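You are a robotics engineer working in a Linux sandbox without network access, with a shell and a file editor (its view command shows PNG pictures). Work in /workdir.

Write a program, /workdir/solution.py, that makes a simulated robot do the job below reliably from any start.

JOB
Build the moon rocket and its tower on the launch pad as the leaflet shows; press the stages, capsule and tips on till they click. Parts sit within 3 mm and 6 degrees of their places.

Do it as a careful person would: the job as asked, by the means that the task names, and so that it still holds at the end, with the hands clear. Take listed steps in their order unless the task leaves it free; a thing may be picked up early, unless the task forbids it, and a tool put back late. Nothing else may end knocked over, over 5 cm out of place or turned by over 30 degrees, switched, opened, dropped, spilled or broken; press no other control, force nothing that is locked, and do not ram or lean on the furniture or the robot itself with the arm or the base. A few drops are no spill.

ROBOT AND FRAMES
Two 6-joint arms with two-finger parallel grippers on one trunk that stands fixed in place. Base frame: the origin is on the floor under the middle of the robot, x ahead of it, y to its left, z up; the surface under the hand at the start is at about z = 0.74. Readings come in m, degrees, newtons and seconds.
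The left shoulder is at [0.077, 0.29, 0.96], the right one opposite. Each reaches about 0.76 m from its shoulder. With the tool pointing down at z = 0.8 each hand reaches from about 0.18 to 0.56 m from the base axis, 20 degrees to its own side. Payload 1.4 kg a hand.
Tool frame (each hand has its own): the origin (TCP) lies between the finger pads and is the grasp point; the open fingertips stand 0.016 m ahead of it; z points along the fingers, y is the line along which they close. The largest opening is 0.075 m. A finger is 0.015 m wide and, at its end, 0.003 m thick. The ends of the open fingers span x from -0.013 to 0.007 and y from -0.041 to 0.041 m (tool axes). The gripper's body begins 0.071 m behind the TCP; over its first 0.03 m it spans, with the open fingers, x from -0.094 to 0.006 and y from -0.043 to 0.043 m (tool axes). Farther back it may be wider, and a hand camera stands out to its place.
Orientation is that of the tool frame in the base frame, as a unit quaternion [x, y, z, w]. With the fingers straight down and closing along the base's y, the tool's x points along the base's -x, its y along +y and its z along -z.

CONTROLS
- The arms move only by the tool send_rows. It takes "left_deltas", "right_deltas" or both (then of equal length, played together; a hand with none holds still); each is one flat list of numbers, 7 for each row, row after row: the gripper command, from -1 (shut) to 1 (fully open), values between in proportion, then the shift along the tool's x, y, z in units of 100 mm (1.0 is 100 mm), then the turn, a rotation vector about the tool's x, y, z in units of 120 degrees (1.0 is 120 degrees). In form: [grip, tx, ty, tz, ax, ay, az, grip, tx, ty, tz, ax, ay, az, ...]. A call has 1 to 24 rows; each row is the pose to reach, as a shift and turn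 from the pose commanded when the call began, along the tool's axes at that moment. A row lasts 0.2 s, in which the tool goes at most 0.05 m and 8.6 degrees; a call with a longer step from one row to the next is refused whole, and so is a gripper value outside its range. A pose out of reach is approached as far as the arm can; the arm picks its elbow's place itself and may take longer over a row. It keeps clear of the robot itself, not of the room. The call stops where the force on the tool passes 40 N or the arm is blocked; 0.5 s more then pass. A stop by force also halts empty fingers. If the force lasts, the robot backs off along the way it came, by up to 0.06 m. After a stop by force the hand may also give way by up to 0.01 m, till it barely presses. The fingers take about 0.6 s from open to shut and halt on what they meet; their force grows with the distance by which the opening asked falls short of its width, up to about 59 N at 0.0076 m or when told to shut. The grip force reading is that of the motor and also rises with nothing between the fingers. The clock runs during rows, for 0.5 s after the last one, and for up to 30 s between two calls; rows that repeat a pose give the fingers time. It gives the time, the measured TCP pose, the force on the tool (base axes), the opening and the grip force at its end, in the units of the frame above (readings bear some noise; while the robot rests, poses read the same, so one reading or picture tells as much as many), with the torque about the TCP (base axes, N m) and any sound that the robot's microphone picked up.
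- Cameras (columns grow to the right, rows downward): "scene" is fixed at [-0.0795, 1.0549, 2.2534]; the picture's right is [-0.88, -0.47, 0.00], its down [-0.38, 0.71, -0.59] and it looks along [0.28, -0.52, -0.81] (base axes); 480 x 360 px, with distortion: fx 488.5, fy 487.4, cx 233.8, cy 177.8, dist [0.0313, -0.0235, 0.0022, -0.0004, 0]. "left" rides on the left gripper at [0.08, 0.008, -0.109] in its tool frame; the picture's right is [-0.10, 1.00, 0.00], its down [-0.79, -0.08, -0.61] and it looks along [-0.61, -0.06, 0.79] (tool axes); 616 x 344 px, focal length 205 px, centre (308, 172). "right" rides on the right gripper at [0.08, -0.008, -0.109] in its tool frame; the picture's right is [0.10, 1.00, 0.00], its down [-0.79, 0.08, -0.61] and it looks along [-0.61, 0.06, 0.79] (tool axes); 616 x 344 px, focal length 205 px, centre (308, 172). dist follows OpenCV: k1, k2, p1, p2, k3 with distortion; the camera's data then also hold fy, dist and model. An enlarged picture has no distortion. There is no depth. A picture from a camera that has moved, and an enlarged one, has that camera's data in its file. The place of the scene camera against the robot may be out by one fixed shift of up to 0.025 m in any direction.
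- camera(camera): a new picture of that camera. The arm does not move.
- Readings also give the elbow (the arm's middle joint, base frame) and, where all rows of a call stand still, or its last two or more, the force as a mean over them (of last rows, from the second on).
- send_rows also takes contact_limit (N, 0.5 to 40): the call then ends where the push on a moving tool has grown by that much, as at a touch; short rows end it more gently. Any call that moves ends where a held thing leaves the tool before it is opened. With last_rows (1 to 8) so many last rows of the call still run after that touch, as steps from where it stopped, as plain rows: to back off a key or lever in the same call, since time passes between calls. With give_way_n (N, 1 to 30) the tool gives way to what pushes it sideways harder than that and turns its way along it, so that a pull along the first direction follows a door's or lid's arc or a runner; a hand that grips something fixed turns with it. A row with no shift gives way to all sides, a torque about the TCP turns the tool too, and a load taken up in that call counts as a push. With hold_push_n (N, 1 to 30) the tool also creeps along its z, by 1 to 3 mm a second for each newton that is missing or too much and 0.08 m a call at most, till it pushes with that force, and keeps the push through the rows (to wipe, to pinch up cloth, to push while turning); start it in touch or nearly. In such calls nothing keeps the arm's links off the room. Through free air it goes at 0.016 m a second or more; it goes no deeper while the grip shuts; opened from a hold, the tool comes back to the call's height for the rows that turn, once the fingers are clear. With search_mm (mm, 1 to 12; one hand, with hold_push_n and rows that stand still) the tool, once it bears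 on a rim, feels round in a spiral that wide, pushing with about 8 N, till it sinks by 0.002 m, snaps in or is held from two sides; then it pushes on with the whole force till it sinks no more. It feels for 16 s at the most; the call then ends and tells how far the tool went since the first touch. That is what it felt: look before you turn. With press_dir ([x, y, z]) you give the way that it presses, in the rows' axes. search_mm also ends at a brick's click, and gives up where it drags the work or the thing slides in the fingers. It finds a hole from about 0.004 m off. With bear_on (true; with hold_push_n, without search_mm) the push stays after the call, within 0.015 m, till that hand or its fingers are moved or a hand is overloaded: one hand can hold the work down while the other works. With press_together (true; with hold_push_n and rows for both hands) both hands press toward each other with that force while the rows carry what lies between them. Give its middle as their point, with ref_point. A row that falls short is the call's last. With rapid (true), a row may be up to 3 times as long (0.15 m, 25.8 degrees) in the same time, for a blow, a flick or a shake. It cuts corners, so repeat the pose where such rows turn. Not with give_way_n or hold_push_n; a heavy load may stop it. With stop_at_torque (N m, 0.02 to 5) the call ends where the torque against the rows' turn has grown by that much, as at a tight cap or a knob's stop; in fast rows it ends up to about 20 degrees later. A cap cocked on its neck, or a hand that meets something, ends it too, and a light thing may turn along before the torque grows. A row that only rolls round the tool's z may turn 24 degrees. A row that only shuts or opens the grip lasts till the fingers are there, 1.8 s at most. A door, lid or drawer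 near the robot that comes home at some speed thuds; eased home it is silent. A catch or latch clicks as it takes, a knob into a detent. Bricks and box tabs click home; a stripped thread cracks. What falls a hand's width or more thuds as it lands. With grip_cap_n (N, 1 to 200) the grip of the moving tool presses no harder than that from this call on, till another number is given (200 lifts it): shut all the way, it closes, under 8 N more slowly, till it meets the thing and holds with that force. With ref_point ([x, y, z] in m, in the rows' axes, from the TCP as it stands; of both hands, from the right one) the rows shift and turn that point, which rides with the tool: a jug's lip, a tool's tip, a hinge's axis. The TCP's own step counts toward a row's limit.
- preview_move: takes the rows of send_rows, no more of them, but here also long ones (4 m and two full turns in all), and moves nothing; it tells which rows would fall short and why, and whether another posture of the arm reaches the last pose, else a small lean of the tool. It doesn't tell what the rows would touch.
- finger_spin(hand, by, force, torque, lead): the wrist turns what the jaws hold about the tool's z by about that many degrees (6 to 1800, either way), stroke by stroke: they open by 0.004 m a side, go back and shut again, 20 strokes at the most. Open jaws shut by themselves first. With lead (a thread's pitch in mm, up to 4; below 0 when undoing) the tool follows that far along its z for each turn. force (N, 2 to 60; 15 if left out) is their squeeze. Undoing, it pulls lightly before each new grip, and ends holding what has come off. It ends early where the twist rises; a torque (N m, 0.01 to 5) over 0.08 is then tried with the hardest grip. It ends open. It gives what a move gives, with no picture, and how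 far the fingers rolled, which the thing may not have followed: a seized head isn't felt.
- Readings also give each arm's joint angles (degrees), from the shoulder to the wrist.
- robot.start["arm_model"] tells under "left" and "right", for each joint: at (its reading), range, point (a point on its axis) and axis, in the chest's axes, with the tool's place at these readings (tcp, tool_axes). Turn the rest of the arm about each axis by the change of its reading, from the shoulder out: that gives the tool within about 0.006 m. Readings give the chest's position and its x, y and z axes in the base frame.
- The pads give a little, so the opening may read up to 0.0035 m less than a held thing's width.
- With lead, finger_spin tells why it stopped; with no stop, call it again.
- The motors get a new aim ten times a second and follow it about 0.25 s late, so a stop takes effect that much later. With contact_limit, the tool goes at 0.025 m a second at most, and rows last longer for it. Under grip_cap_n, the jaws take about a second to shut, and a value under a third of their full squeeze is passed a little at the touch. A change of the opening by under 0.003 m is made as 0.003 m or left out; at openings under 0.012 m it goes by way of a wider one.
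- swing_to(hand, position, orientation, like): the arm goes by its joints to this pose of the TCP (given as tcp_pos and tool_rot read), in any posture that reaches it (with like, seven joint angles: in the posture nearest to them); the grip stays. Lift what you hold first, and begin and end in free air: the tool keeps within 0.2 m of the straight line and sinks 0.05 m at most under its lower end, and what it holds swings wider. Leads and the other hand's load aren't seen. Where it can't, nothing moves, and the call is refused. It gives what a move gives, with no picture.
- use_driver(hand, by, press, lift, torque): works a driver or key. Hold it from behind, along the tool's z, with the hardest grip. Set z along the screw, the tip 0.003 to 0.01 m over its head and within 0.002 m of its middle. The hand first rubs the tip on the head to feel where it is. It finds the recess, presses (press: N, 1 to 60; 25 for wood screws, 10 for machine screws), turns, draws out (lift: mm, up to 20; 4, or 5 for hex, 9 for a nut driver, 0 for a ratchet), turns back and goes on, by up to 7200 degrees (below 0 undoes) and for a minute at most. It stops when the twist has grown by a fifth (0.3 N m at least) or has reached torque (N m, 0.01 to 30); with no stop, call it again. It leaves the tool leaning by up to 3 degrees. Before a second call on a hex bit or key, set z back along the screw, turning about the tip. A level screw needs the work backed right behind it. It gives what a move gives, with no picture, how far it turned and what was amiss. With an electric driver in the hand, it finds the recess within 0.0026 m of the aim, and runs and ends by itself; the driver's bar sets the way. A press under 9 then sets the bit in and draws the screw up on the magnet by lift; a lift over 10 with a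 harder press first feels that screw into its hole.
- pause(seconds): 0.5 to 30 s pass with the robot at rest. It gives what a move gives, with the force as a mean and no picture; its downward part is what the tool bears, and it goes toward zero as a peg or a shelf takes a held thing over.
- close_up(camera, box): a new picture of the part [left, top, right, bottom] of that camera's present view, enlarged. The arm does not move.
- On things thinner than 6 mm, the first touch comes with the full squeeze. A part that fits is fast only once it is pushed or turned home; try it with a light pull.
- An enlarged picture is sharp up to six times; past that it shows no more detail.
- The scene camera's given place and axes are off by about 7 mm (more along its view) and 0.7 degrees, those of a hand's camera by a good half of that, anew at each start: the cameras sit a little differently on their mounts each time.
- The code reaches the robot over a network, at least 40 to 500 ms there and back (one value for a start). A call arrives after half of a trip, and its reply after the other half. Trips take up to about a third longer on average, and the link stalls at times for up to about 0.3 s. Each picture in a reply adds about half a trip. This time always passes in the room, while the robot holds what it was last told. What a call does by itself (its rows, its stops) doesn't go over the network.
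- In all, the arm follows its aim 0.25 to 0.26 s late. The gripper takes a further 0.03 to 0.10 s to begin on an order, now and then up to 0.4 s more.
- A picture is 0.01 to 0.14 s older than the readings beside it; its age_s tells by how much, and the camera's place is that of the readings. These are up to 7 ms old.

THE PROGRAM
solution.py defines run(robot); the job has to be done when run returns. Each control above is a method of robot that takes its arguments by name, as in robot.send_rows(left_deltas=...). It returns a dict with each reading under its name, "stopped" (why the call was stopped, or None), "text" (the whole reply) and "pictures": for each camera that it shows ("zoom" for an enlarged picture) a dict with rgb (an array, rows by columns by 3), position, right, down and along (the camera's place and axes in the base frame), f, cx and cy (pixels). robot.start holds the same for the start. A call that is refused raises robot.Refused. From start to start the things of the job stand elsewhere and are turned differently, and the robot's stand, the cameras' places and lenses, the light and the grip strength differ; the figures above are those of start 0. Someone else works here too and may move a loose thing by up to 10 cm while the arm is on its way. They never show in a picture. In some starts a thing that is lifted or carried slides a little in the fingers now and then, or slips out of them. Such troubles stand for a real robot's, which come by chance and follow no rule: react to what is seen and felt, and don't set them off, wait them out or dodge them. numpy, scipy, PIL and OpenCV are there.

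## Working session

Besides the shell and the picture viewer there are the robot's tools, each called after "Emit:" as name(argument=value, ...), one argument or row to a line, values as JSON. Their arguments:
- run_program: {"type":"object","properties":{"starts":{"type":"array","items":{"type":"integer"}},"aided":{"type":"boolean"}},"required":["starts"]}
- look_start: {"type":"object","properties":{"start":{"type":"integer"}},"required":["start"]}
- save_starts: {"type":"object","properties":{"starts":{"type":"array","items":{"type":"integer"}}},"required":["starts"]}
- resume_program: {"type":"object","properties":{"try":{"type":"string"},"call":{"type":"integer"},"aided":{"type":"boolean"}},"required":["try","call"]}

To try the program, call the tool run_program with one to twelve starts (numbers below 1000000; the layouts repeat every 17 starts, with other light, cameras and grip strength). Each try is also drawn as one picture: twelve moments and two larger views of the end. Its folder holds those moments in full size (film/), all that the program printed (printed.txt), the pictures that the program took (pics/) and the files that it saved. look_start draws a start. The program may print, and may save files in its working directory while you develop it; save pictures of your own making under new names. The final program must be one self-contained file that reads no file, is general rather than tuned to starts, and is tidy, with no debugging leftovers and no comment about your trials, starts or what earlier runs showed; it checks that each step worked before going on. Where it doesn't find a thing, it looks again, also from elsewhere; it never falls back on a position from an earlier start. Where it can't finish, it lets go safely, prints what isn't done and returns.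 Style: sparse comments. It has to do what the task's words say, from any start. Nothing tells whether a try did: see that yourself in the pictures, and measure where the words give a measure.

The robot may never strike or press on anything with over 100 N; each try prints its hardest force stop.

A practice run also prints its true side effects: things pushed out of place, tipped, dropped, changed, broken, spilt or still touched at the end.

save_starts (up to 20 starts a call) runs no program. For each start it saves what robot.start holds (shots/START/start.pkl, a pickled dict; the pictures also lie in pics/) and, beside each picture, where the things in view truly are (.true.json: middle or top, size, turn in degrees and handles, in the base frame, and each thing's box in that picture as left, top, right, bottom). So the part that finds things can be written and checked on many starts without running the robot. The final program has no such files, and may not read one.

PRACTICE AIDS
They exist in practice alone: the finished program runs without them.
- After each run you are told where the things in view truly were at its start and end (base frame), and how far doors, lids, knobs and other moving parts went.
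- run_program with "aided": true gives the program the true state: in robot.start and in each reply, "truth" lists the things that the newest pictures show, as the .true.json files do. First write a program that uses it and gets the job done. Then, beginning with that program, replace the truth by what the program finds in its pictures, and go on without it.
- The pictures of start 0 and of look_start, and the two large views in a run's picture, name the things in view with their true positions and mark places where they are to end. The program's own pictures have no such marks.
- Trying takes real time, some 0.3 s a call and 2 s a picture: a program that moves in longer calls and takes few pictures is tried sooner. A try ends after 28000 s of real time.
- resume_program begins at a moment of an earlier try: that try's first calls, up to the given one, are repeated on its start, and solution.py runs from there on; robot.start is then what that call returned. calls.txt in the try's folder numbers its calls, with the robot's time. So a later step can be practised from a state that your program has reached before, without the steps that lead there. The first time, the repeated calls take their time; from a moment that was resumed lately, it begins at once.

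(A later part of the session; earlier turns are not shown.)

```bash
cd /workdir/dev; cat job.py
```

```text
from plan import *
from contextlib import contextmanager

SURVEY = {'left': [[15, 0, 100, 70, -10, 35], [-40, 20, 80, 80, -30, 105], [25, 30, 65, 80, -10, 100],
                   [20, 30, 60, 80, 0, -40], [30, 25, 80, 75, 35, -100], [-20, -15, 110, 55, 0, -80]],
          'right': [[10, 5, 95, 75, -15, 10], [5, -5, 115, 60, -35, 100], [45, -5, 115, 20, 10, 100],
                    [15, 20, 75, 80, 10, -30], [35, 30, 70, 80, 25, -95], [5, 25, 75, 70, 5, -80]]}
AROUND = np.array([EX, -EX, EY, -EY, EZ, -EZ])
ASKEW = [*0.005 * AROUND[:5], *(np.r_[0.003 * EZ, rad(angle) * axis] for angle in (10, 20) for axis in AROUND[:4])]
ELBOW_ROOM = Shape().lathe([(100, 0), (100, 13)]).done()
PARK = {'left': rad([50, -20, 115, 50, 0, 0]), 'right': rad([-12, -25, 120, 55, 0, 0])}


class Step:
    """A step of the leaflet, in mm: the seat on the pad, how deep the part goes on and from how high it comes down."""

    def __init__(self, kind, seat, entry, rise, host):
        self.kind, self.host, self.clicks = kind, host, kind in LEDGES
        self.seat, self.entry, self.rise = turn(2, rad(seat[3])) @ shift(*np.array(seat[:3]) * MM), entry * MM, rise * MM


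STEPS = [Step(TAIL, (0, 0, 0, 0), 10.5, 40, PAD),
         *(Step(FIN, (0, 36, 0, yaw), 30, 55, TAIL) for yaw in (0, 180)),
         *(Step(BOOSTER, (36, 0, 0, yaw), 11.4, 65, PAD) for yaw in (0, 180)),
         Step(FIRST, (0, 0, 38, 0), 10, 115, TAIL),
         Step(YOKE, (0, 0, 122, 0), 26, 50, FIRST),
         *(Step(TIP, (x, y, 126, 0), 11, 50, BOOSTER) for x, y in PINS),
         Step(SECOND, (0, 0, 136, 0), 12, 45, FIRST),
         Step(CAPSULE, (0, 0, 182, 0), 9, 35, SECOND),
         Step(SPIKE, (0, 0, 209, 0), 7, 30, CAPSULE),
         Step(TOWER, (*SOCKET, 0, 0), 13.6, 40, PAD)]


class Thing:
    def __init__(self, kind, T):
        self.kind, self.T, self.step = kind, T, None
        self.lost, self.sought = True, False

    def points(self):
        return apply(self.T, self.kind.skin)


def alike(kind, T, like):
    """Of the poses in which the part looks as it does at T, the one nearest to the other pose."""
    D = inv(T) @ like
    angle = np.arctan2(D[1, 0] - D[0, 1], D[0, 0] + D[1, 1])
    return T @ turn(2, angle - wrap(angle, 2 * np.pi / kind.fold) if kind.fold else angle)


def arm_body(arm, q):
    body, around = Shape(), unit([p for p in product((-1, 0, 1), repeat=3) if any(p)])
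    for P, radii in ((hand_points(arm.tool(q), OPEN), HAND[:, 3]), (limb_points(arm, q), LIMB_RADII)):
        P = (P[:, None] + radii[:, None, None] * around).reshape(-1, 3)
        body.solid(P[np.argmax(P @ around.T, 0)] / MM)
    return body.done(), np.eye(4)


def scatter(arm, attempt):
    """Offsets in a spiral; it is drawn out along the view, where the foot of a long part is least certain."""
    across = unit(arm.tool()[:3, 1] * (1, 1, 0))
    along = np.cross(across, EZ) * np.sign(np.cross(across, EZ) @ (arm.tool() @ (arm.hold - arm.eye))[:3, 3])
    angle = 2.4 * (attempt - 1)
    return np.sqrt(attempt) * ((0.0005 + 0.014 * norm(arm.hold[:3, 3])) * np.cos(angle) * along + 0.0006 * np.sin(angle) * across)


class Job:
    def __init__(self, robot):
        self.arms = [Arm(robot, hand) for hand in BASE]
        self.things = [Thing(kind, shift(0.45, 0.1, MAT_Z)) for kind in KIT]
        self.pad, self.room, self.step, self.last = self.things[0], None, None, None

    # Knowing where things are

    def survey(self):
        self.arms[1].follow([PARK['right']])
        views, corner = [], None
        for arm in self.arms:
            stops = []
            for q in SURVEY[arm.hand]:
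                arm.follow([rad(q)])
                tiles = arm.tiles()
                stops.append((arm.q, arm.play, tiles))
            arm.follow([PARK[arm.hand]])
            seen = arm.calibrate(stops)
            own = mat_corner(seen)
            corner = own if corner is None else corner
            arm.shift_frame(corner - own)
            views += [v.posed(shift(*(corner - own)) @ v.T) for v in seen]
        self.room = Room(corner)
        self.room.find_leaflet(views)
        self.room.find_cloth(views)
        for thing in self.search(views, np.zeros(2), 1):
            if thing.kind in STANDS:
                self.room.fixtures.append((STANDS[thing.kind], thing.T))

    def search(self, views, centre, radius, level=None):
        known = self.bodies(*self.assembly()) if self.pad.lost else self.bodies()
        found, search = [], Search(self.room, views, centre - radius, centre + radius, known, level)
        for kind, fit in search.find([t.kind for t in self.things if t.lost]):
            thing = min((t for t in self.things if t.lost and t.kind is kind), key=lambda t: norm((t.T - fit.T)[:2, 3]))
            if thing is self.pad:
                self.move_pad(kind.resting(fit.T, self.room))
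            thing.T, thing.lost, thing.sought = kind.resting(fit.T, self.room), False, False
            found.append(thing)
        return found

    def look_round(self, point, count=3):
        """Pictures of a place from several sides."""
        rng, choices, views, sides = np.random.default_rng(len(self.arms[0].cal.seen)), [], [], [EZ * -1]
        for arm in self.arms:
            qs = rng.uniform(rad([-80, -25, 50, -20, -50, -110]), rad([80, 50, 130, 80, 50, 110]), (20000, 6))
            C = arm.cal.camera(qs)
            away, local = C[:, :3, 3] - point, apply(inv(C), point[None])[:, 0]
            good = norm(unit(local) - (0, -0.35, 0.94), axis=1) < 0.3
            good &= (np.abs(norm(away, axis=1) - 0.27) < 0.06) & (unit(away)[:, 2] > 0.6) & (leeway(arm.hand, qs) > rad(5))
            qs, away = qs[good][:150], away[good][:150]
            free = self.space(arm).along(arm, qs) > 0.025 if len(qs) else []
            choices += [(arm, q, side) for q, side in zip(qs[free], unit(away[free]))]
        while choices and len(sides) <= count:
            arm, q, side = choices.pop(int(np.argmax([norm(c[2] - sides, axis=1).min() + c[2][2] for c in choices])))
            self.clear_way(arm)
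            if self.space(arm).route(arm, q) is not None:
                self.go(arm, q, OPEN)
                views += arm.recalibrate(arm.tiles())
                sides.append(side)
        return views

    def seek(self, thing):
        """Looks for a lost thing: round its last place, then all over the table."""
        patches = [(*(self.room.low + (0.16, y)), MAT_Z) for y in (0.05, 0.28, 0.52, 0.75)]
        last, views = np.r_[thing.T[:2, 3], np.clip(thing.T[2, 3] - 0.08, MAT_Z, 0.86)], []
        for point in [last] + sorted(np.array(patches), key=lambda p: norm(p - last)):
            fresh = self.look_round(point)
            fit = self.measure(thing, views_of(thing.points(), fresh), 0.004, 0.002, ASKEW * self.perched(thing, self.step))
            if self.perched(thing, self.step) and fit.score > thing.kind.need + 0.1 and fit.count > 40:
                thing.T, thing.lost = fit.T, False
                return
            for other in self.things:
                if not other.lost and not other.step and norm((other.T[:3, 3] - point)[:2]) < 0.16:
                    fit = self.measure(other, views_of(other.points(), fresh), 0.004, 0.002)
                    other.lost = fit.count > 80 and fit.score < 0.7 * other.kind.need
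            views += fresh
            self.search(views, point[:2], 0.2 if point is last else 0.3)
            for support in self.assembly():
                if thing.lost and not self.pad.lost and support.kind in (PAD, YOKE) and norm((support.T[:3, 3] - point)[:2]) < 0.3:
                    self.search(views, support.T[:2, 3], support.kind.shape.radius, support.T[2, 3] + 0.004 * (support.kind is YOKE))
            if not thing.lost:
                return
        thing.sought = True

    def bodies(self, *skip):
        return [(t.kind.shape, t.T) for t in self.things if t not in skip and not t.lost]

    def screens(self, *skip):
        return [(shape, T, -0.001) for shape, T in (*self.bodies(*skip), *self.room.fixtures)]

    def assembly(self):
        return [t for t in self.things if t.step or t is self.pad]

    def move_pad(self, T):
        change = T @ inv(self.pad.T)
        for thing in self.assembly():
            thing.T = change @ thing.T

    def measure(self, thing, views, reach, loose, steps=()):
        if not views:
            return Fit(thing.T, 0.0, 0, None)
        spread = (loose, loose, 0.0008, 0.03, 0.03, 30 * loose)
        enough = 0.65 if thing.kind is TOWER else thing.kind.need + 0.1
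        return fit_round(thing.kind.shape, thing.T, enough, steps, views, spread, reach, self.screens(thing))

    def sight(self, arm, thing, reach, loose):
        """Takes a close look at a part that is to be picked up."""
        fit = self.measure(thing, [arm.look(thing.points(), 2000 * reach + 4)], reach, loose, reach * AROUND[:4])
        if fit.score < thing.kind.need or fit.count < 15:
            thing.lost = True
            raise Setback('the %s is not where it was' % thing.kind.name)
        thing.T = alike(thing.kind, fit.T, thing.T)

    def sight_pad(self, arm):
        """The pad's pose as the arm sees it from where it is."""
        built = self.assembly()
        group = Group([(t.kind.shape, inv(self.pad.T) @ t.T) for t in built], np.zeros(3))
        views = arm.recalibrate([arm.look(np.vstack([t.points() for t in built]), 12)])
        screens = self.screens(arm.held, *built) + [(arm.held.kind.shape, arm.tool() @ arm.hold, -0.002)]
        fit = fit_round(group, self.pad.T, 0.42, 0.008 * AROUND, views, (0.004, 0.004, 0.002, 0.008, 0.008, 0.03), 0.008, screens, 500)
        if fit.score < 0.3:
            self.pad.lost = fit.count > 100
            raise Setback('the pad is not where it was')
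        self.move_pad(fit.T)
        return fit.T

    def sight_host(self, arm, step, goal, fresh):
        """The part's seat, from a close look at what it goes on."""
        thing, kind = arm.held, step.kind
        host = min((t for t in self.assembly() if t.kind is step.host), key=lambda t: norm((t.T - goal)[:2, 3]))
        nominal = self.pad.T @ (host.step.seat if host.step else np.eye(4))
        around = apply(shift(z=step.entry) @ goal, kind.skin[kind.skin[:, 2] < 0.02] * (1.6, 1.6, 0))
        shown = [kind.skin] if kind.shape.high[2] < 0.1 else [kind.skin, kind.skin[kind.skin[:, 2] < 0.05]]
        views = [arm.look(np.vstack([apply(arm.tool() @ arm.hold, P), around, around - 0.02 * EZ]), 14) for P in shown]
        self.assure_hold(arm, views, fresh)
        held = [(kind.shape, arm.tool() @ arm.hold, -0.001)]
        spread = (0.0012, 0.0012, 0.0004, 0.005, 0.005, 0.03 if host.step else 0.005)
        fit = fit_pose(host.kind.shape, host.T, views, spread, 0.003, self.screens(thing, host) + held)
        return alike(host.kind, fit.T, nominal) @ inv(nominal) @ goal

    def check_hold(self, arm, views=None, fresh=False):
        """Measures how the part sits in the fingers, where it may have slid; a change within the picture's doubt is left out."""
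        views = views or [arm.look(apply(arm.tool() @ arm.hold, arm.held.kind.skin), 18)]
        kind, T, screens = arm.held.kind, arm.tool(), self.screens(arm.held)
        skew = 0.008 if kind is TOWER else 0.03
        spread = np.array([0.0015, 0.0005, 0.0015, skew, 0.06, skew])
        fit = first = fit_pose(kind.shape, T @ arm.hold, views, spread, 0.004, screens, axes=T[:3, :3])
        down = unit(T[2, :3] * (-1, 0, -1))
        slides = [down * s for s in np.arange(0, min(0.031, 0.01 + 0.4 * kind.shape.radius), 0.005)]
        gain = min(0.12, (first.count + 1) ** -0.5)
        for angles, enough in (((0,), 0.88), ((8, -8, 16, -16, 28, -28), 0.7)):
            for angle, slide in product(rad(angles), slides + [*0.006 * AROUND[[0, 1, 4]]]) if fit.score < enough else ():
                guess = T @ shift(*slide) @ turn(1, angle) @ arm.hold
                other = fit_pose(kind.shape, guess, views, 2.5 * spread, 0.005, screens, axes=T[:3, :3])
                fit = other if other.score > max(fit.score, first.score + gain) and other.count > 0.5 * first.count else fit
        if fit.score < 0.8 * kind.need:
            return False
        found, middle = alike(kind, fit.T, T @ arm.hold), shift(*kind.shape.middle)
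        change = gap(T @ arm.hold @ middle, found @ middle)
        if fresh or change @ np.linalg.solve(fit.cov, change) > 9:
            arm.hold = inv(T) @ found
        return True

    def assure_hold(self, arm, views=None, fresh=False):
        if not self.check_hold(arm, views, fresh):
            raise Setback('the %s has shifted in the fingers' % arm.held.kind.name)

    # Moving through the room

    def robot_bodies(self, arm, parked=False):
        return [(TRUNK, arm.cal.base())] + [arm_body(a, PARK[a.hand] if parked else a.q) for a in self.arms if a is not arm]

    def space(self, arm, *skip, parked=False, ghosts=()):
        robot = self.robot_bodies(arm, parked) if arm else []
        return Space(self.room, [*self.bodies(*skip), *self.room.fixtures, *self.room.leaflet, *robot, *ghosts])

    def go(self, arm, goal, opening=None):
        """Through free air to the joint angles or the pose."""
        goal = arm.joints(goal) if goal.ndim > 1 else goal
        arm.opening = opening or arm.opening
        way = None if np.isnan(goal).any() else self.space(arm, arm.held).route(arm, goal)
        if way is None:
            raise Setback('there is no free way for the %s hand' % arm.hand)
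        if not arm.travel(way):
            raise Setback('the %s hand was stopped: %s' % (arm.hand, arm.stopped))

    def clear_way(self, arm=None):
        for other in self.arms:
            if other is not arm and np.abs(other.q - PARK[other.hand]).max() > rad(5):
                self.go(other, PARK[other.hand])

    def planner(self, thing, holds=HOLDS, skip=(), ghosts=()):
        spaces = {None: self.space(None, thing, *skip, ghosts=ghosts)}
        for arm in self.arms:
            spaces[arm] = self.space(arm, thing, *skip, parked=True, ghosts=ghosts)
            spaces[arm, 'robot'] = Space(self.room, self.robot_bodies(arm, True))
        return Planner(self.arms, holds[thing.kind], spaces)

    # Handling parts

    def widest(self, thing, T, width, gaps):
        """The opening that leaves the fingers most room on both their sides."""
        openings = np.minimum(width + 2 * np.array(gaps), OPEN)
        space = self.space(None, thing)
        free = np.min([space.hand(np.tile(T @ shift(z=-back), (len(gaps), 1, 1)), openings, floor=4) for back in (0, 0.01, 0.025)], 0)
        return openings[np.argmax(np.minimum(free, (openings - width) / 2))]

    @contextmanager
    def approach(self, thing, move, opening):
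        """Brings the hand up to the part by sight and gives the pose to take; backs off after a setback."""
        arm, thing.T = move.arm, move.start
        self.go(arm, thing.T @ move.H @ shift(z=-BACK), opening)
        arm.recalibrate([arm.picture(arm.pixels(apply(thing.T, thing.kind.shape.middle)), 2.0)])
        self.sight(arm, thing, 0.006, 0.004)
        try:
            arm.reach(thing.T @ move.H @ shift(z=-0.02), 0.012)
            self.sight(arm, thing, 0.003, 0.002)
            yield thing.T @ move.H
        except Setback:
            arm.line(thing.T @ move.H @ shift(z=-BACK), 0.012)
            raise

    def pick(self, thing, move):
        arm, kind = move.arm, thing.kind
        opening = self.widest(thing, move.start @ move.H, move.width, (0.002, 0.003, 0.004, 0.006, 0.008, 0.01))
        with self.approach(thing, move, opening) as grasp:
            arm.reach(grasp @ shift(z=-0.008), 0.006)
            arm.reach(grasp, 0.004)
            arm.settle(grasp, 0.0018)
            arm.grip(0)
            if not max(0.002, move.width - 0.005) < arm.width < move.width + 0.003:
                arm.grip(opening)
                raise Setback('the fingers closed beside the ' + kind.name)
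        arm.held, arm.hold = thing, inv(arm.tool()) @ thing.T
        arm.hold = shift(y=(inv(move.H) - arm.hold)[1, 3]) @ arm.hold
        lift = LIFT + self.step.entry * self.perched(thing, self.step)
        arm.line(shift(z=lift) @ grasp, 0.008)
        arm.line(shift(z=lift + 0.01) @ grasp @ shift(z=-0.025))
        self.assure_hold(arm, fresh=True)

    def let_go(self, arm):
        thing, T = arm.held, arm.tool()
        thing.T, arm.held = T @ arm.hold, None
        arm.grip(self.widest(thing, T, arm.width + 0.002, (0.002, 0.003, 0.004, 0.006)), 3)

    def back_off(self, arm):
        arm.line(arm.tool() @ shift(z=-BACK), 0.012)

    def set_down(self, move):
        arm, thing = move.arm, move.arm.held
        end = alike(thing.kind, move.end, move.end @ move.H @ arm.hold) @ inv(arm.hold)
        self.go(arm, shift(z=LIFT + 0.01) @ end @ shift(z=-0.025))
        arm.recalibrate([arm.picture(arm.pixels(apply(move.end, thing.kind.shape.middle)), 2.0)])
        seen = self.check_hold(arm)
        if seen:
            end = alike(thing.kind, move.end, end @ arm.hold) @ inv(arm.hold)
            if self.space(None, thing).hand(end[None], arm.width + 0.001, floor=1)[0] < -0.003 or not joint_room(arm.joints(end)) > 0:
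                raise Setback('the %s cannot be set down as it sits in the fingers' % thing.kind.name)
            arm.line(shift(z=0.007) @ end, 0.008)
            arm.line(shift(z=-0.002) @ end, 0.003, free=False)
        else:
            arm.feel_down(end, 0.028)
        self.let_go(arm)
        thing.T, thing.lost = shift(*(thing.T[:3, 3] - move.end[:3, 3]) * (1, 1, 0)) @ move.rest, not seen
        self.back_off(arm)

    def free_hands(self):
        for arm in self.arms:
            if arm.held:
                move = self.planner(arm.held).way_out(arm)
                if move is None:
                    spot = shift(*self.planner(arm.held).spots(1)[0] - (arm.tool() @ arm.hold)[:3, 3]) @ arm.tool()
                    lowest = min(*apply(spot @ arm.hold, arm.held.kind.skin)[:, 2], *hand_points(spot, arm.width)[:, 2] - HAND[:, 3])
                    end = shift(z=MAT_Z + 0.002 - lowest) @ spot @ arm.hold
                    move = Move(arm, inv(arm.hold), arm.width, None, end, end, 0)
                self.set_down(move)

    def lower(self, arm, aim, step):
        """Feeds the part down, wiggling it where it sticks. True once it is in."""
        def height():
            return (arm.tool() @ arm.hold - aim)[2, 3]
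        end = aim @ inv(arm.hold)
        while height() > (0.5 * step.entry if step.clicks else 0.0015):
            before = height()
            enough = max(before - 0.003, 0.0015)
            arm.line(shift(z=max(before - 0.008, -0.003)) @ end, 0.003, free=False)
            if height() > enough:
                if step.kind is TOWER and height() > 0.6 * step.entry:
                    return False
                ahead = unit(np.r_[(aim - arm.tool() @ arm.hold)[:2, 3], 0])
                sways = [ahead, ahead, np.cross(EZ, ahead), -ahead, -ahead, np.cross(ahead, EZ), ahead, 0, 0]
                arm.push(shift(z=height() - 0.003) @ end, [2.2 * sway - 2.5 * EZ for sway in sways])
                if height() > enough:
                    if height() > min(0.006, 0.35 * step.entry):
                        return False
                    break
        if step.kind in (BOOSTER, TOWER):
            self.check_hold(arm)
        return norm((arm.tool() @ arm.hold - aim)[:2, 3]) < 0.011 and -0.007 < height() < 0.5 * step.entry + 0.001

    def press(self, arm, T, point, forces, opening=None):
        """Presses harder and harder till the part clicks or the hand gives way, then eases off."""
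        for force in forces:
            ramp = (force - 2.5, force - 1, force, force) if force < 22 else (force - 5, force - 1.5, force, force, force, force - 6, 15)
            firm = arm.push(T, np.outer(ramp, -EZ), point)
            if not firm or self.clicked() or norm(gap(T, arm.tool())[:3]) > 0.005 + 0.0005 * ramp[-1]:
                break
        if firm and force > 5:
            firm = arm.push(T, np.outer(np.linspace(ramp[-1], 3, int(ramp[-1] / 4) + 2)[1:], -EZ), point)
        arm.push(T if firm else arm.tool(), np.zeros((2, 3)), point, opening)

    def press_home(self, thing, move):
        """Presses a part that sits on its seat with the fingertips on its ledge, where they cannot slide."""
        arm = move.arm
        with self.approach(thing, move, move.width + 0.008) as T:
            arm.reach(shift(z=0.004) @ T, 0.005)
            arm.settle(shift(z=0.004) @ T, 0.0015)
            arm.grip(move.width, 3)
            arm.line(T, 0.002, free=False)
            self.press(arm, T, apply(T, 0.016 * EZ), (4, 10, 16, 20, 24, 27, 30, 33, 36), move.width + 0.006)
        self.back_off(arm)
        if not self.clicked():
            raise Setback('the %s has not clicked' % thing.kind.name)

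    def seat(self, step, move):
        arm, thing, kind = move.arm, move.arm.held, step.kind
        spin = inv(self.pad.T @ step.seat) @ alike(kind, move.end, move.end @ move.H @ arm.hold)
        berth = shift(y=0.003 * (kind is FIN))
        self.go(arm, shift(z=step.rise) @ self.pad.T @ step.seat @ spin @ berth @ inv(arm.hold))
        self.assure_hold(arm)
        goal = self.sight_pad(arm) @ step.seat @ spin
        end = goal @ inv(arm.hold)
        if not joint_room(arm.joints(end)) > 0 or self.space(None, thing).hand(end[None], arm.width + 0.001)[0] < -0.0025:
            raise Setback('the %s cannot be put on as it sits in the fingers' % kind.name)
        arm.settle(shift(z=step.rise) @ goal @ berth @ inv(arm.hold), 0.002)
        try:
            arm.reach(shift(z=step.entry + 0.009) @ goal @ berth @ inv(arm.hold), 0.008)
            for attempt in range(10):
                aim = self.sight_host(arm, step, goal, attempt > 2)
                trial = shift(*scatter(arm, attempt)) @ aim
                arm.line(shift(z=step.entry + 0.003) @ trial @ inv(arm.hold), 0.004)
                if self.lower(arm, trial, step):
                    break
                arm.line(shift(z=step.entry + 0.009 - (arm.tool() @ arm.hold - aim)[2, 3]) @ arm.tool(), 0.005, free=False)
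            else:
                raise Setback('the %s does not go on' % kind.name)
            end = shift(*(arm.tool() @ arm.hold - aim)[:2, 3] / 2) @ aim @ inv(arm.hold)
            self.press(arm, end, aim[:3, 3], (5, 10, 14) if step.clicks else (4,))
        except Setback:
            arm.line(shift(z=step.rise - (arm.tool() @ arm.hold - goal)[2, 3]) @ arm.tool(), 0.008)
            raise
        self.let_go(arm)
        thing.T = aim
        self.back_off(arm)
        self.confirm(arm, thing, step)

    def confirm(self, arm, thing, step):
        """Checks that the part has stayed on its seat; one that has not clicked yet is left to be pressed home."""
        aim = thing.T
        views, spread = [arm.look(thing.points(), 18)], (0.002,) * 3 + (0.04,) * 3
        fit = fit_round(thing.kind.shape, aim, 0.5, ASKEW * (not self.clicked()), views, spread, 0.004, self.screens(thing))
        if not self.clicked() and fit.score < 0.5 and fit.count > 15:
            thing.lost = True
            raise Setback('the %s has not stayed on' % thing.kind.name)
        thing.T = fit.T
        if self.home(thing, step, aim):
            thing.T, thing.step = moved(aim, gap(aim, fit.T) * (1, 1, 0, 0, 0, 1)), step
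        elif not (step.clicks and self.perched(thing, step, square=True)):
            raise Setback('the %s sits askew' % thing.kind.name)

    # The job

    def clicked(self):
        return any(arm.clicked for arm in self.arms)

    def perched(self, thing, step, square=False):
        """Whether the part is on the step's seat, home or not; square: so that it can be pressed home."""
        D = inv(self.pad.T @ step.seat) @ thing.T
        high, tilt = (0.6 * step.entry, 8) if square else (step.entry + 0.004, 25)
        return bool(norm(D[:2, 3]) < 0.007 and -0.005 < D[2, 3] < high and D[2, 2] > np.cos(rad(tilt)))

    def home(self, thing, step, seat):
        off = gap(seat, alike(thing.kind, thing.T, seat))
        return self.clicked() if step.clicks else off[2] < 0.003 and norm(off[:2]) < 0.004 and norm(off[3:5]) < rad(6)

    def loose(self, kinds=KIT[1:]):
        return [t for t in self.things if t.kind in kinds and not t.step and not t.lost]

    def put_by(self, thing, shunned, *ghosts):
        """A move to a spot from where the part gets to its seat when its turn comes."""
        step = [s for s in STEPS if s.kind is thing.kind][-1]
        planner = self.planner(thing, ghosts=[*self.built_by(step), *ghosts])
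        return planner.plan(thing.T, self.pad.T @ step.seat, step, shunned, self.planner(thing))

    def built_by(self, step):
        return [(s.kind.shape, self.pad.T @ s.seat) for s in STEPS[:STEPS.index(step)] if not any(t.step is s for t in self.things)]

    def fetch_early(self, shunned):
        """Moves for parts that the rocket would come to stand in the way of."""
        for thing in self.loose():
            step = [s for s in STEPS if s.kind is thing.kind][-1]
            gone = self.loose([s.kind for s in STEPS[:STEPS.index(step)]])
            later = self.planner(thing, skip=gone, ghosts=self.built_by(step)).access(thing.T)
            if later > 3.5 and later > self.planner(thing).access(thing.T) + 1.5:
                yield thing, self.put_by(thing, shunned)

    def make_room(self, thing, step, shunned):
        """Moves for neighbours that stand in the way of the part or of its seat."""
        for T, seated in ((thing.T, None), (self.pad.T @ step.seat, step)):
            cost = self.planner(thing).access(T, seated)
            near = sorted((t for t in self.loose() if t is not thing), key=lambda t: norm((t.T - T)[:2, 3]))
            for k, other in enumerate(near[:4] if cost > 4.5 else ()):
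                if max(self.planner(thing, skip=near[:k + 1]).access(T, seated), self.planner(other).access(other.T)) < cost - 2:
                    yield other, self.put_by(other, shunned, (ELBOW_ROOM, shift(*T[:2, 3], MAT_Z)))

    def options(self, step, shunned):
        """Parts and moves that bring the step on, the most fitting first; a move is None where there is no way."""
        parts = self.loose([step.kind])
        for thing in parts:
            if step.clicks and self.perched(thing, step, square=True) and sum(m.end is None for m in shunned[-4:]) < 4:
                yield thing, self.planner(thing, LEDGES).visit(thing.T, step, shunned)
        if step is STEPS[0] and len(shunned) < 3:
            yield from self.fetch_early(shunned)
        for thing in sorted(parts, key=lambda t: (t is not self.last, self.planner(t).access(t.T) > 4.5, norm((t.T - self.pad.T)[:2, 3]))):
            yield from self.make_room(thing, step, shunned)
            yield thing, self.planner(thing).plan(thing.T, self.pad.T @ step.seat, step, shunned)

    def advance(self, step, shunned):
        """One move of a part: to its seat, to a spot on the way or aside, or down on its seat."""
        self.free_hands()
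        for thing in self.things:
            if thing.lost and (not thing.sought or thing is self.pad or thing.kind is step.kind and not self.loose([step.kind])):
                self.seek(thing)
        if self.pad.lost or not self.loose([step.kind]):
            raise Puzzle('the %s is nowhere to be seen' % (PAD if self.pad.lost else step.kind).name)
        for thing in self.loose([step.kind]):
            if self.perched(thing, step) and self.home(thing, step, self.pad.T @ step.seat):
                thing.T, thing.step = self.pad.T @ step.seat, step
                return
        thing, move = next((option for option in self.options(step, shunned) if option[1]), (None, None))
        if move is None:
            for thing in self.loose([step.kind]):
                thing.lost = True
            raise Puzzle('the %s cannot be brought to its seat' % step.kind.name)
        self.last = thing
        shunned.append(move)
        self.clear_way(move.arm)
        if move.end is None:
            return self.press_home(thing, move)
        self.pick(thing, move)
        self.seat(step, move) if move.rest is None else self.set_down(move)
        shunned.pop()

    def do(self, step):
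        self.step, shunned, patience = step, [], 20
        for arm in self.arms:
            arm.clicked = False
        while not any(t.step is step for t in self.things):
            if patience <= 0:
                raise Impasse('the %s would not go on' % step.kind.name)
            try:
                self.advance(step, shunned)
                patience -= 1
            except Setback as why:
                print('Setback: %s.' % why)
                patience -= why.weight

    def withdraw(self):
        """Sets down what is held and takes the hands clear."""
        for _ in range(4):
            try:
                self.free_hands()
                return self.clear_way()
            except (Setback, Impasse) as why:
                print(why)


def run(robot):
    job = Job(robot)
    try:
        job.survey()
        for step in STEPS:
            job.do(step)
    except Exception as why:
        print('Stopping: %s.' % why)
    if job.room:
        job.withdraw()
    undone = [step.kind.name for step in STEPS if not any(thing.step is step for thing in job.things)]
    print('Not put on: %s.' % ', '.join(undone) if undone else 'The rocket and its tower stand on the pad.')
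```

```bash
cd /workdir/dev; cat t60.py; ls /workdir/runs/048_start10/ck | head -50; grep -E "PLAN|LOWER|SETBACK|DONE|SEARCH|stopped" /workdir/runs/048_start10/trace.txt | head -40
```

```text
"""Replays a seek from saved pictures: t60.py RUN CK"""
import devrun,sys,glob,re
from devrun import *
def load(run,ck):
    job=U(open(f'../runs/{run}/ck/{ck}.pkl','rb')).load()
    calls=[l.split() for l in open(f'../runs/{run}/calls.txt') if l[0].isdigit()]
    zooms=[int(c[0]) for c in calls if c[-1]=='close_up']
    fs=sorted(glob.glob(f'../runs/{run}/pics/*zoom.json'),key=lambda f:int(os.path.basename(f).split('_')[0]))
    assert len(fs)==len(zooms),(len(fs),len(zooms))
    gos=[(int(l.split()[0]),l.split()[2]) for l in open(f'../runs/{run}/trace.txt') if re.match(r' *\d+ +go ',l)]
    pics=[(n,f) for n,f in zip(zooms,fs) if n>ck]
    def look_round(point,count=3):
        views=[]
        for _ in range(3):
            if len(pics)<4 or pics[3][0]-pics[0][0]!=3: raise StopIteration
            hand=[h for n,h in gos if n<pics[0][0]][-1]; arm=[a for a in job.arms if a.hand==hand][0]; vs=[]
            for _ in range(4):
                n,f=pics.pop(0); j=json.load(open(f)); j['rgb']=cv2.imread(f[:-4]+'png')[:,:,::-1]
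                C=np.eye(4); C[:3,:3]=Rot.from_matrix(np.array([j['right'],j['down'],j['along']]).T).as_matrix(); C[:3,3]=j['position']
                arm.q=ik(hand,C@inv(MOUNT[hand])); arm.play=np.zeros(6)
                v=View(j,arm.cal.camera(arm.q,arm.play),arm.cast); v.near=[(gripper_shape(OPEN),v.T@inv(arm.eye),-0.0015)]; vs.append(v)
            views+=arm.recalibrate(vs)
        job.views=views
        return views
    job.look_round=look_round
    return job
if __name__=='__main__':
    job=load(sys.argv[1],int(sys.argv[2])); thing=[t for t in job.things if t.lost][0]; t0=time.time()
    judge=Search.judge
    def j2(s,kind,T,views,*a):
        f=judge(s,kind,T,views,*a)
        if f.margin>-0.1: print('   ',kind.name,s.level,'m %.2f sc %.2f n %d'%(f.margin,f.score,f.count),mm(apply(f.T,kind.shape.middle)),'tilt %.0f'%deg(np.arccos(f.T[2,2])))
        return f
    Search.judge=j2
    try: job.seek(thing)
    except StopIteration: print('out of pictures')
    print(thing.kind.name,thing.lost,mm(apply(thing.T,thing.kind.shape.middle)),'tilt %.0f'%deg(np.arccos(thing.T[2,2])),'%.0fs'%(time.time()-t0))
    if not thing.lost:
        m=job.planner(thing).plan(thing.T,job.pad.T@job.step.seat,job.step); print(m and m.cost)
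1059.pkl
1155.pkl
120.pkl
1249.pkl
1344.pkl
1436.pkl
1527.pkl
1620.pkl
1716.pkl
227.pkl
320.pkl
414.pkl
504.pkl
595.pkl
689.pkl
76.pkl
781.pkl
874.pkl
94.pkl
966.pkl
  76 SEARCH 16 lost []
  76 PLAN t78 cpu26 tail unit [293.4 395.1 746.3] left cost 1.4 w44 tilt 26->30 seat H[-0.9 -1.9 43.7]
  94 SETBACK DROPPED
 116 SEARCH [('tail unit', array([355., -11., 748.]), 0)] lost []
 116 PLAN t162 cpu31 tail unit [355.1 -11.2 748. ] left cost 1.2 w44 tilt -15->-15 seat H[-1.9  1.6 43.5]
 120 SETBACK the tail unit is not where it was
 141 SEARCH [('tail unit', array([359., -57., 748.]), 0)] lost []
 141 PLAN t200 cpu34 tail unit [359.4 -56.9 748. ] right cost 1.2 w44 tilt -23->-22 seat H[-0.   3.2 43.2]
 168 LOWER tail unit False [ 1.1  1.9 11.1  0.5 -0.3 -0.1]
 175 LOWER tail unit False [ 2.6  6.4 11.   1.5 -0.5  0.1]
 181 LOWER tail unit False [ 2.7  4.6 10.5  1.1 -0.7 -0. ]
 187 LOWER tail unit False [ 6.5  5.9 11.4  1.4 -1.6 -0.2]
 194 LOWER tail unit False [ 3.6  5.7 10.8  1.3 -0.8 -0.1]
 200 LOWER tail unit False [ 0.7  3.2 10.4  0.4 -0.1  0.2]
 206 LOWER tail unit False [ 1.3  2.4 10.8  0.4 -0.1  0.1]
 212 LOWER tail unit False [ 5.3  5.9 10.9  1.2 -0.9 -0.1]
 218 LOWER tail unit False [ 2.3  6.1 11.   1.3 -0.5  0. ]
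 225 LOWER tail unit False [ 2.2  6.6 10.7  1.5 -0.6  0.2]
 226 SETBACK the tail unit does not go on
 235 PLAN t358 cpu55 tail unit [ 408.9 -210.2  748. ] right cost 1.5 w44 tilt -23->-22 seat H[ 2.5  2.1 43.2]
 260 LOWER tail unit False [ 3.2  3.1 10.6  0.8 -0.9  0.1]
 266 LOWER tail unit False [ 4.2  6.1 10.8  1.  -0.8  0.2]
 272 LOWER tail unit False [ 6.5  7.7 11.   1.1 -1.1  0.1]
 278 LOWER tail unit False [ 3.4  5.5 10.5  1.1 -0.9  0.1]
 285 LOWER tail unit False [ 4.5  6.2 10.8  1.1 -0.9  0.1]
 291 LOWER tail unit False [ 8.2  8.3 11.1  1.7 -1.6 -0.1]
 298 LOWER tail unit False [ 4.6  6.9 11.2  1.4 -1.2 -0.1]
 304 LOWER tail unit False [ 7.8  5.8 11.6  1.2 -1.7 -0.1]
 310 LOWER tail unit False [ 3.8  5.  10.7  0.9 -1.1  0.2]
 318 LOWER tail unit False [ 3.6  4.1 10.7  0.7 -0.7  0.1]
 319 SETBACK the tail unit does not go on
 329 PLAN t511 cpu75 tail unit [ 408.3 -211.1  748. ] right cost 1.9 w44 tilt -23->-22 seat H[-1.4  2.9 43.2]
 356 LOWER tail unit False [ 0.5  3.5 10.5  0.8 -0.   0.1]
 362 LOWER tail unit False [ 1.6  2.7 10.7  0.7 -0.3 -0.4]
 368 LOWER tail unit False [-0.3  2.4 10.6  0.3  0.2  0.2]
 374 LOWER tail unit False [ 5.3  6.1 10.5  1.2 -1.   0.1]
 381 LOWER tail unit False [ 2.4  5.4 10.7  1.2 -0.6  0.1]
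 387 LOWER tail unit False [ 2.2  4.  10.2  0.6 -0.4  0.1]
 394 LOWER tail unit False [-0.   2.2 10.5  0.3  0.3  0. ]
 400 LOWER tail unit False [ 3.7  5.3 10.4  1.7 -1.1 -0. ]
```

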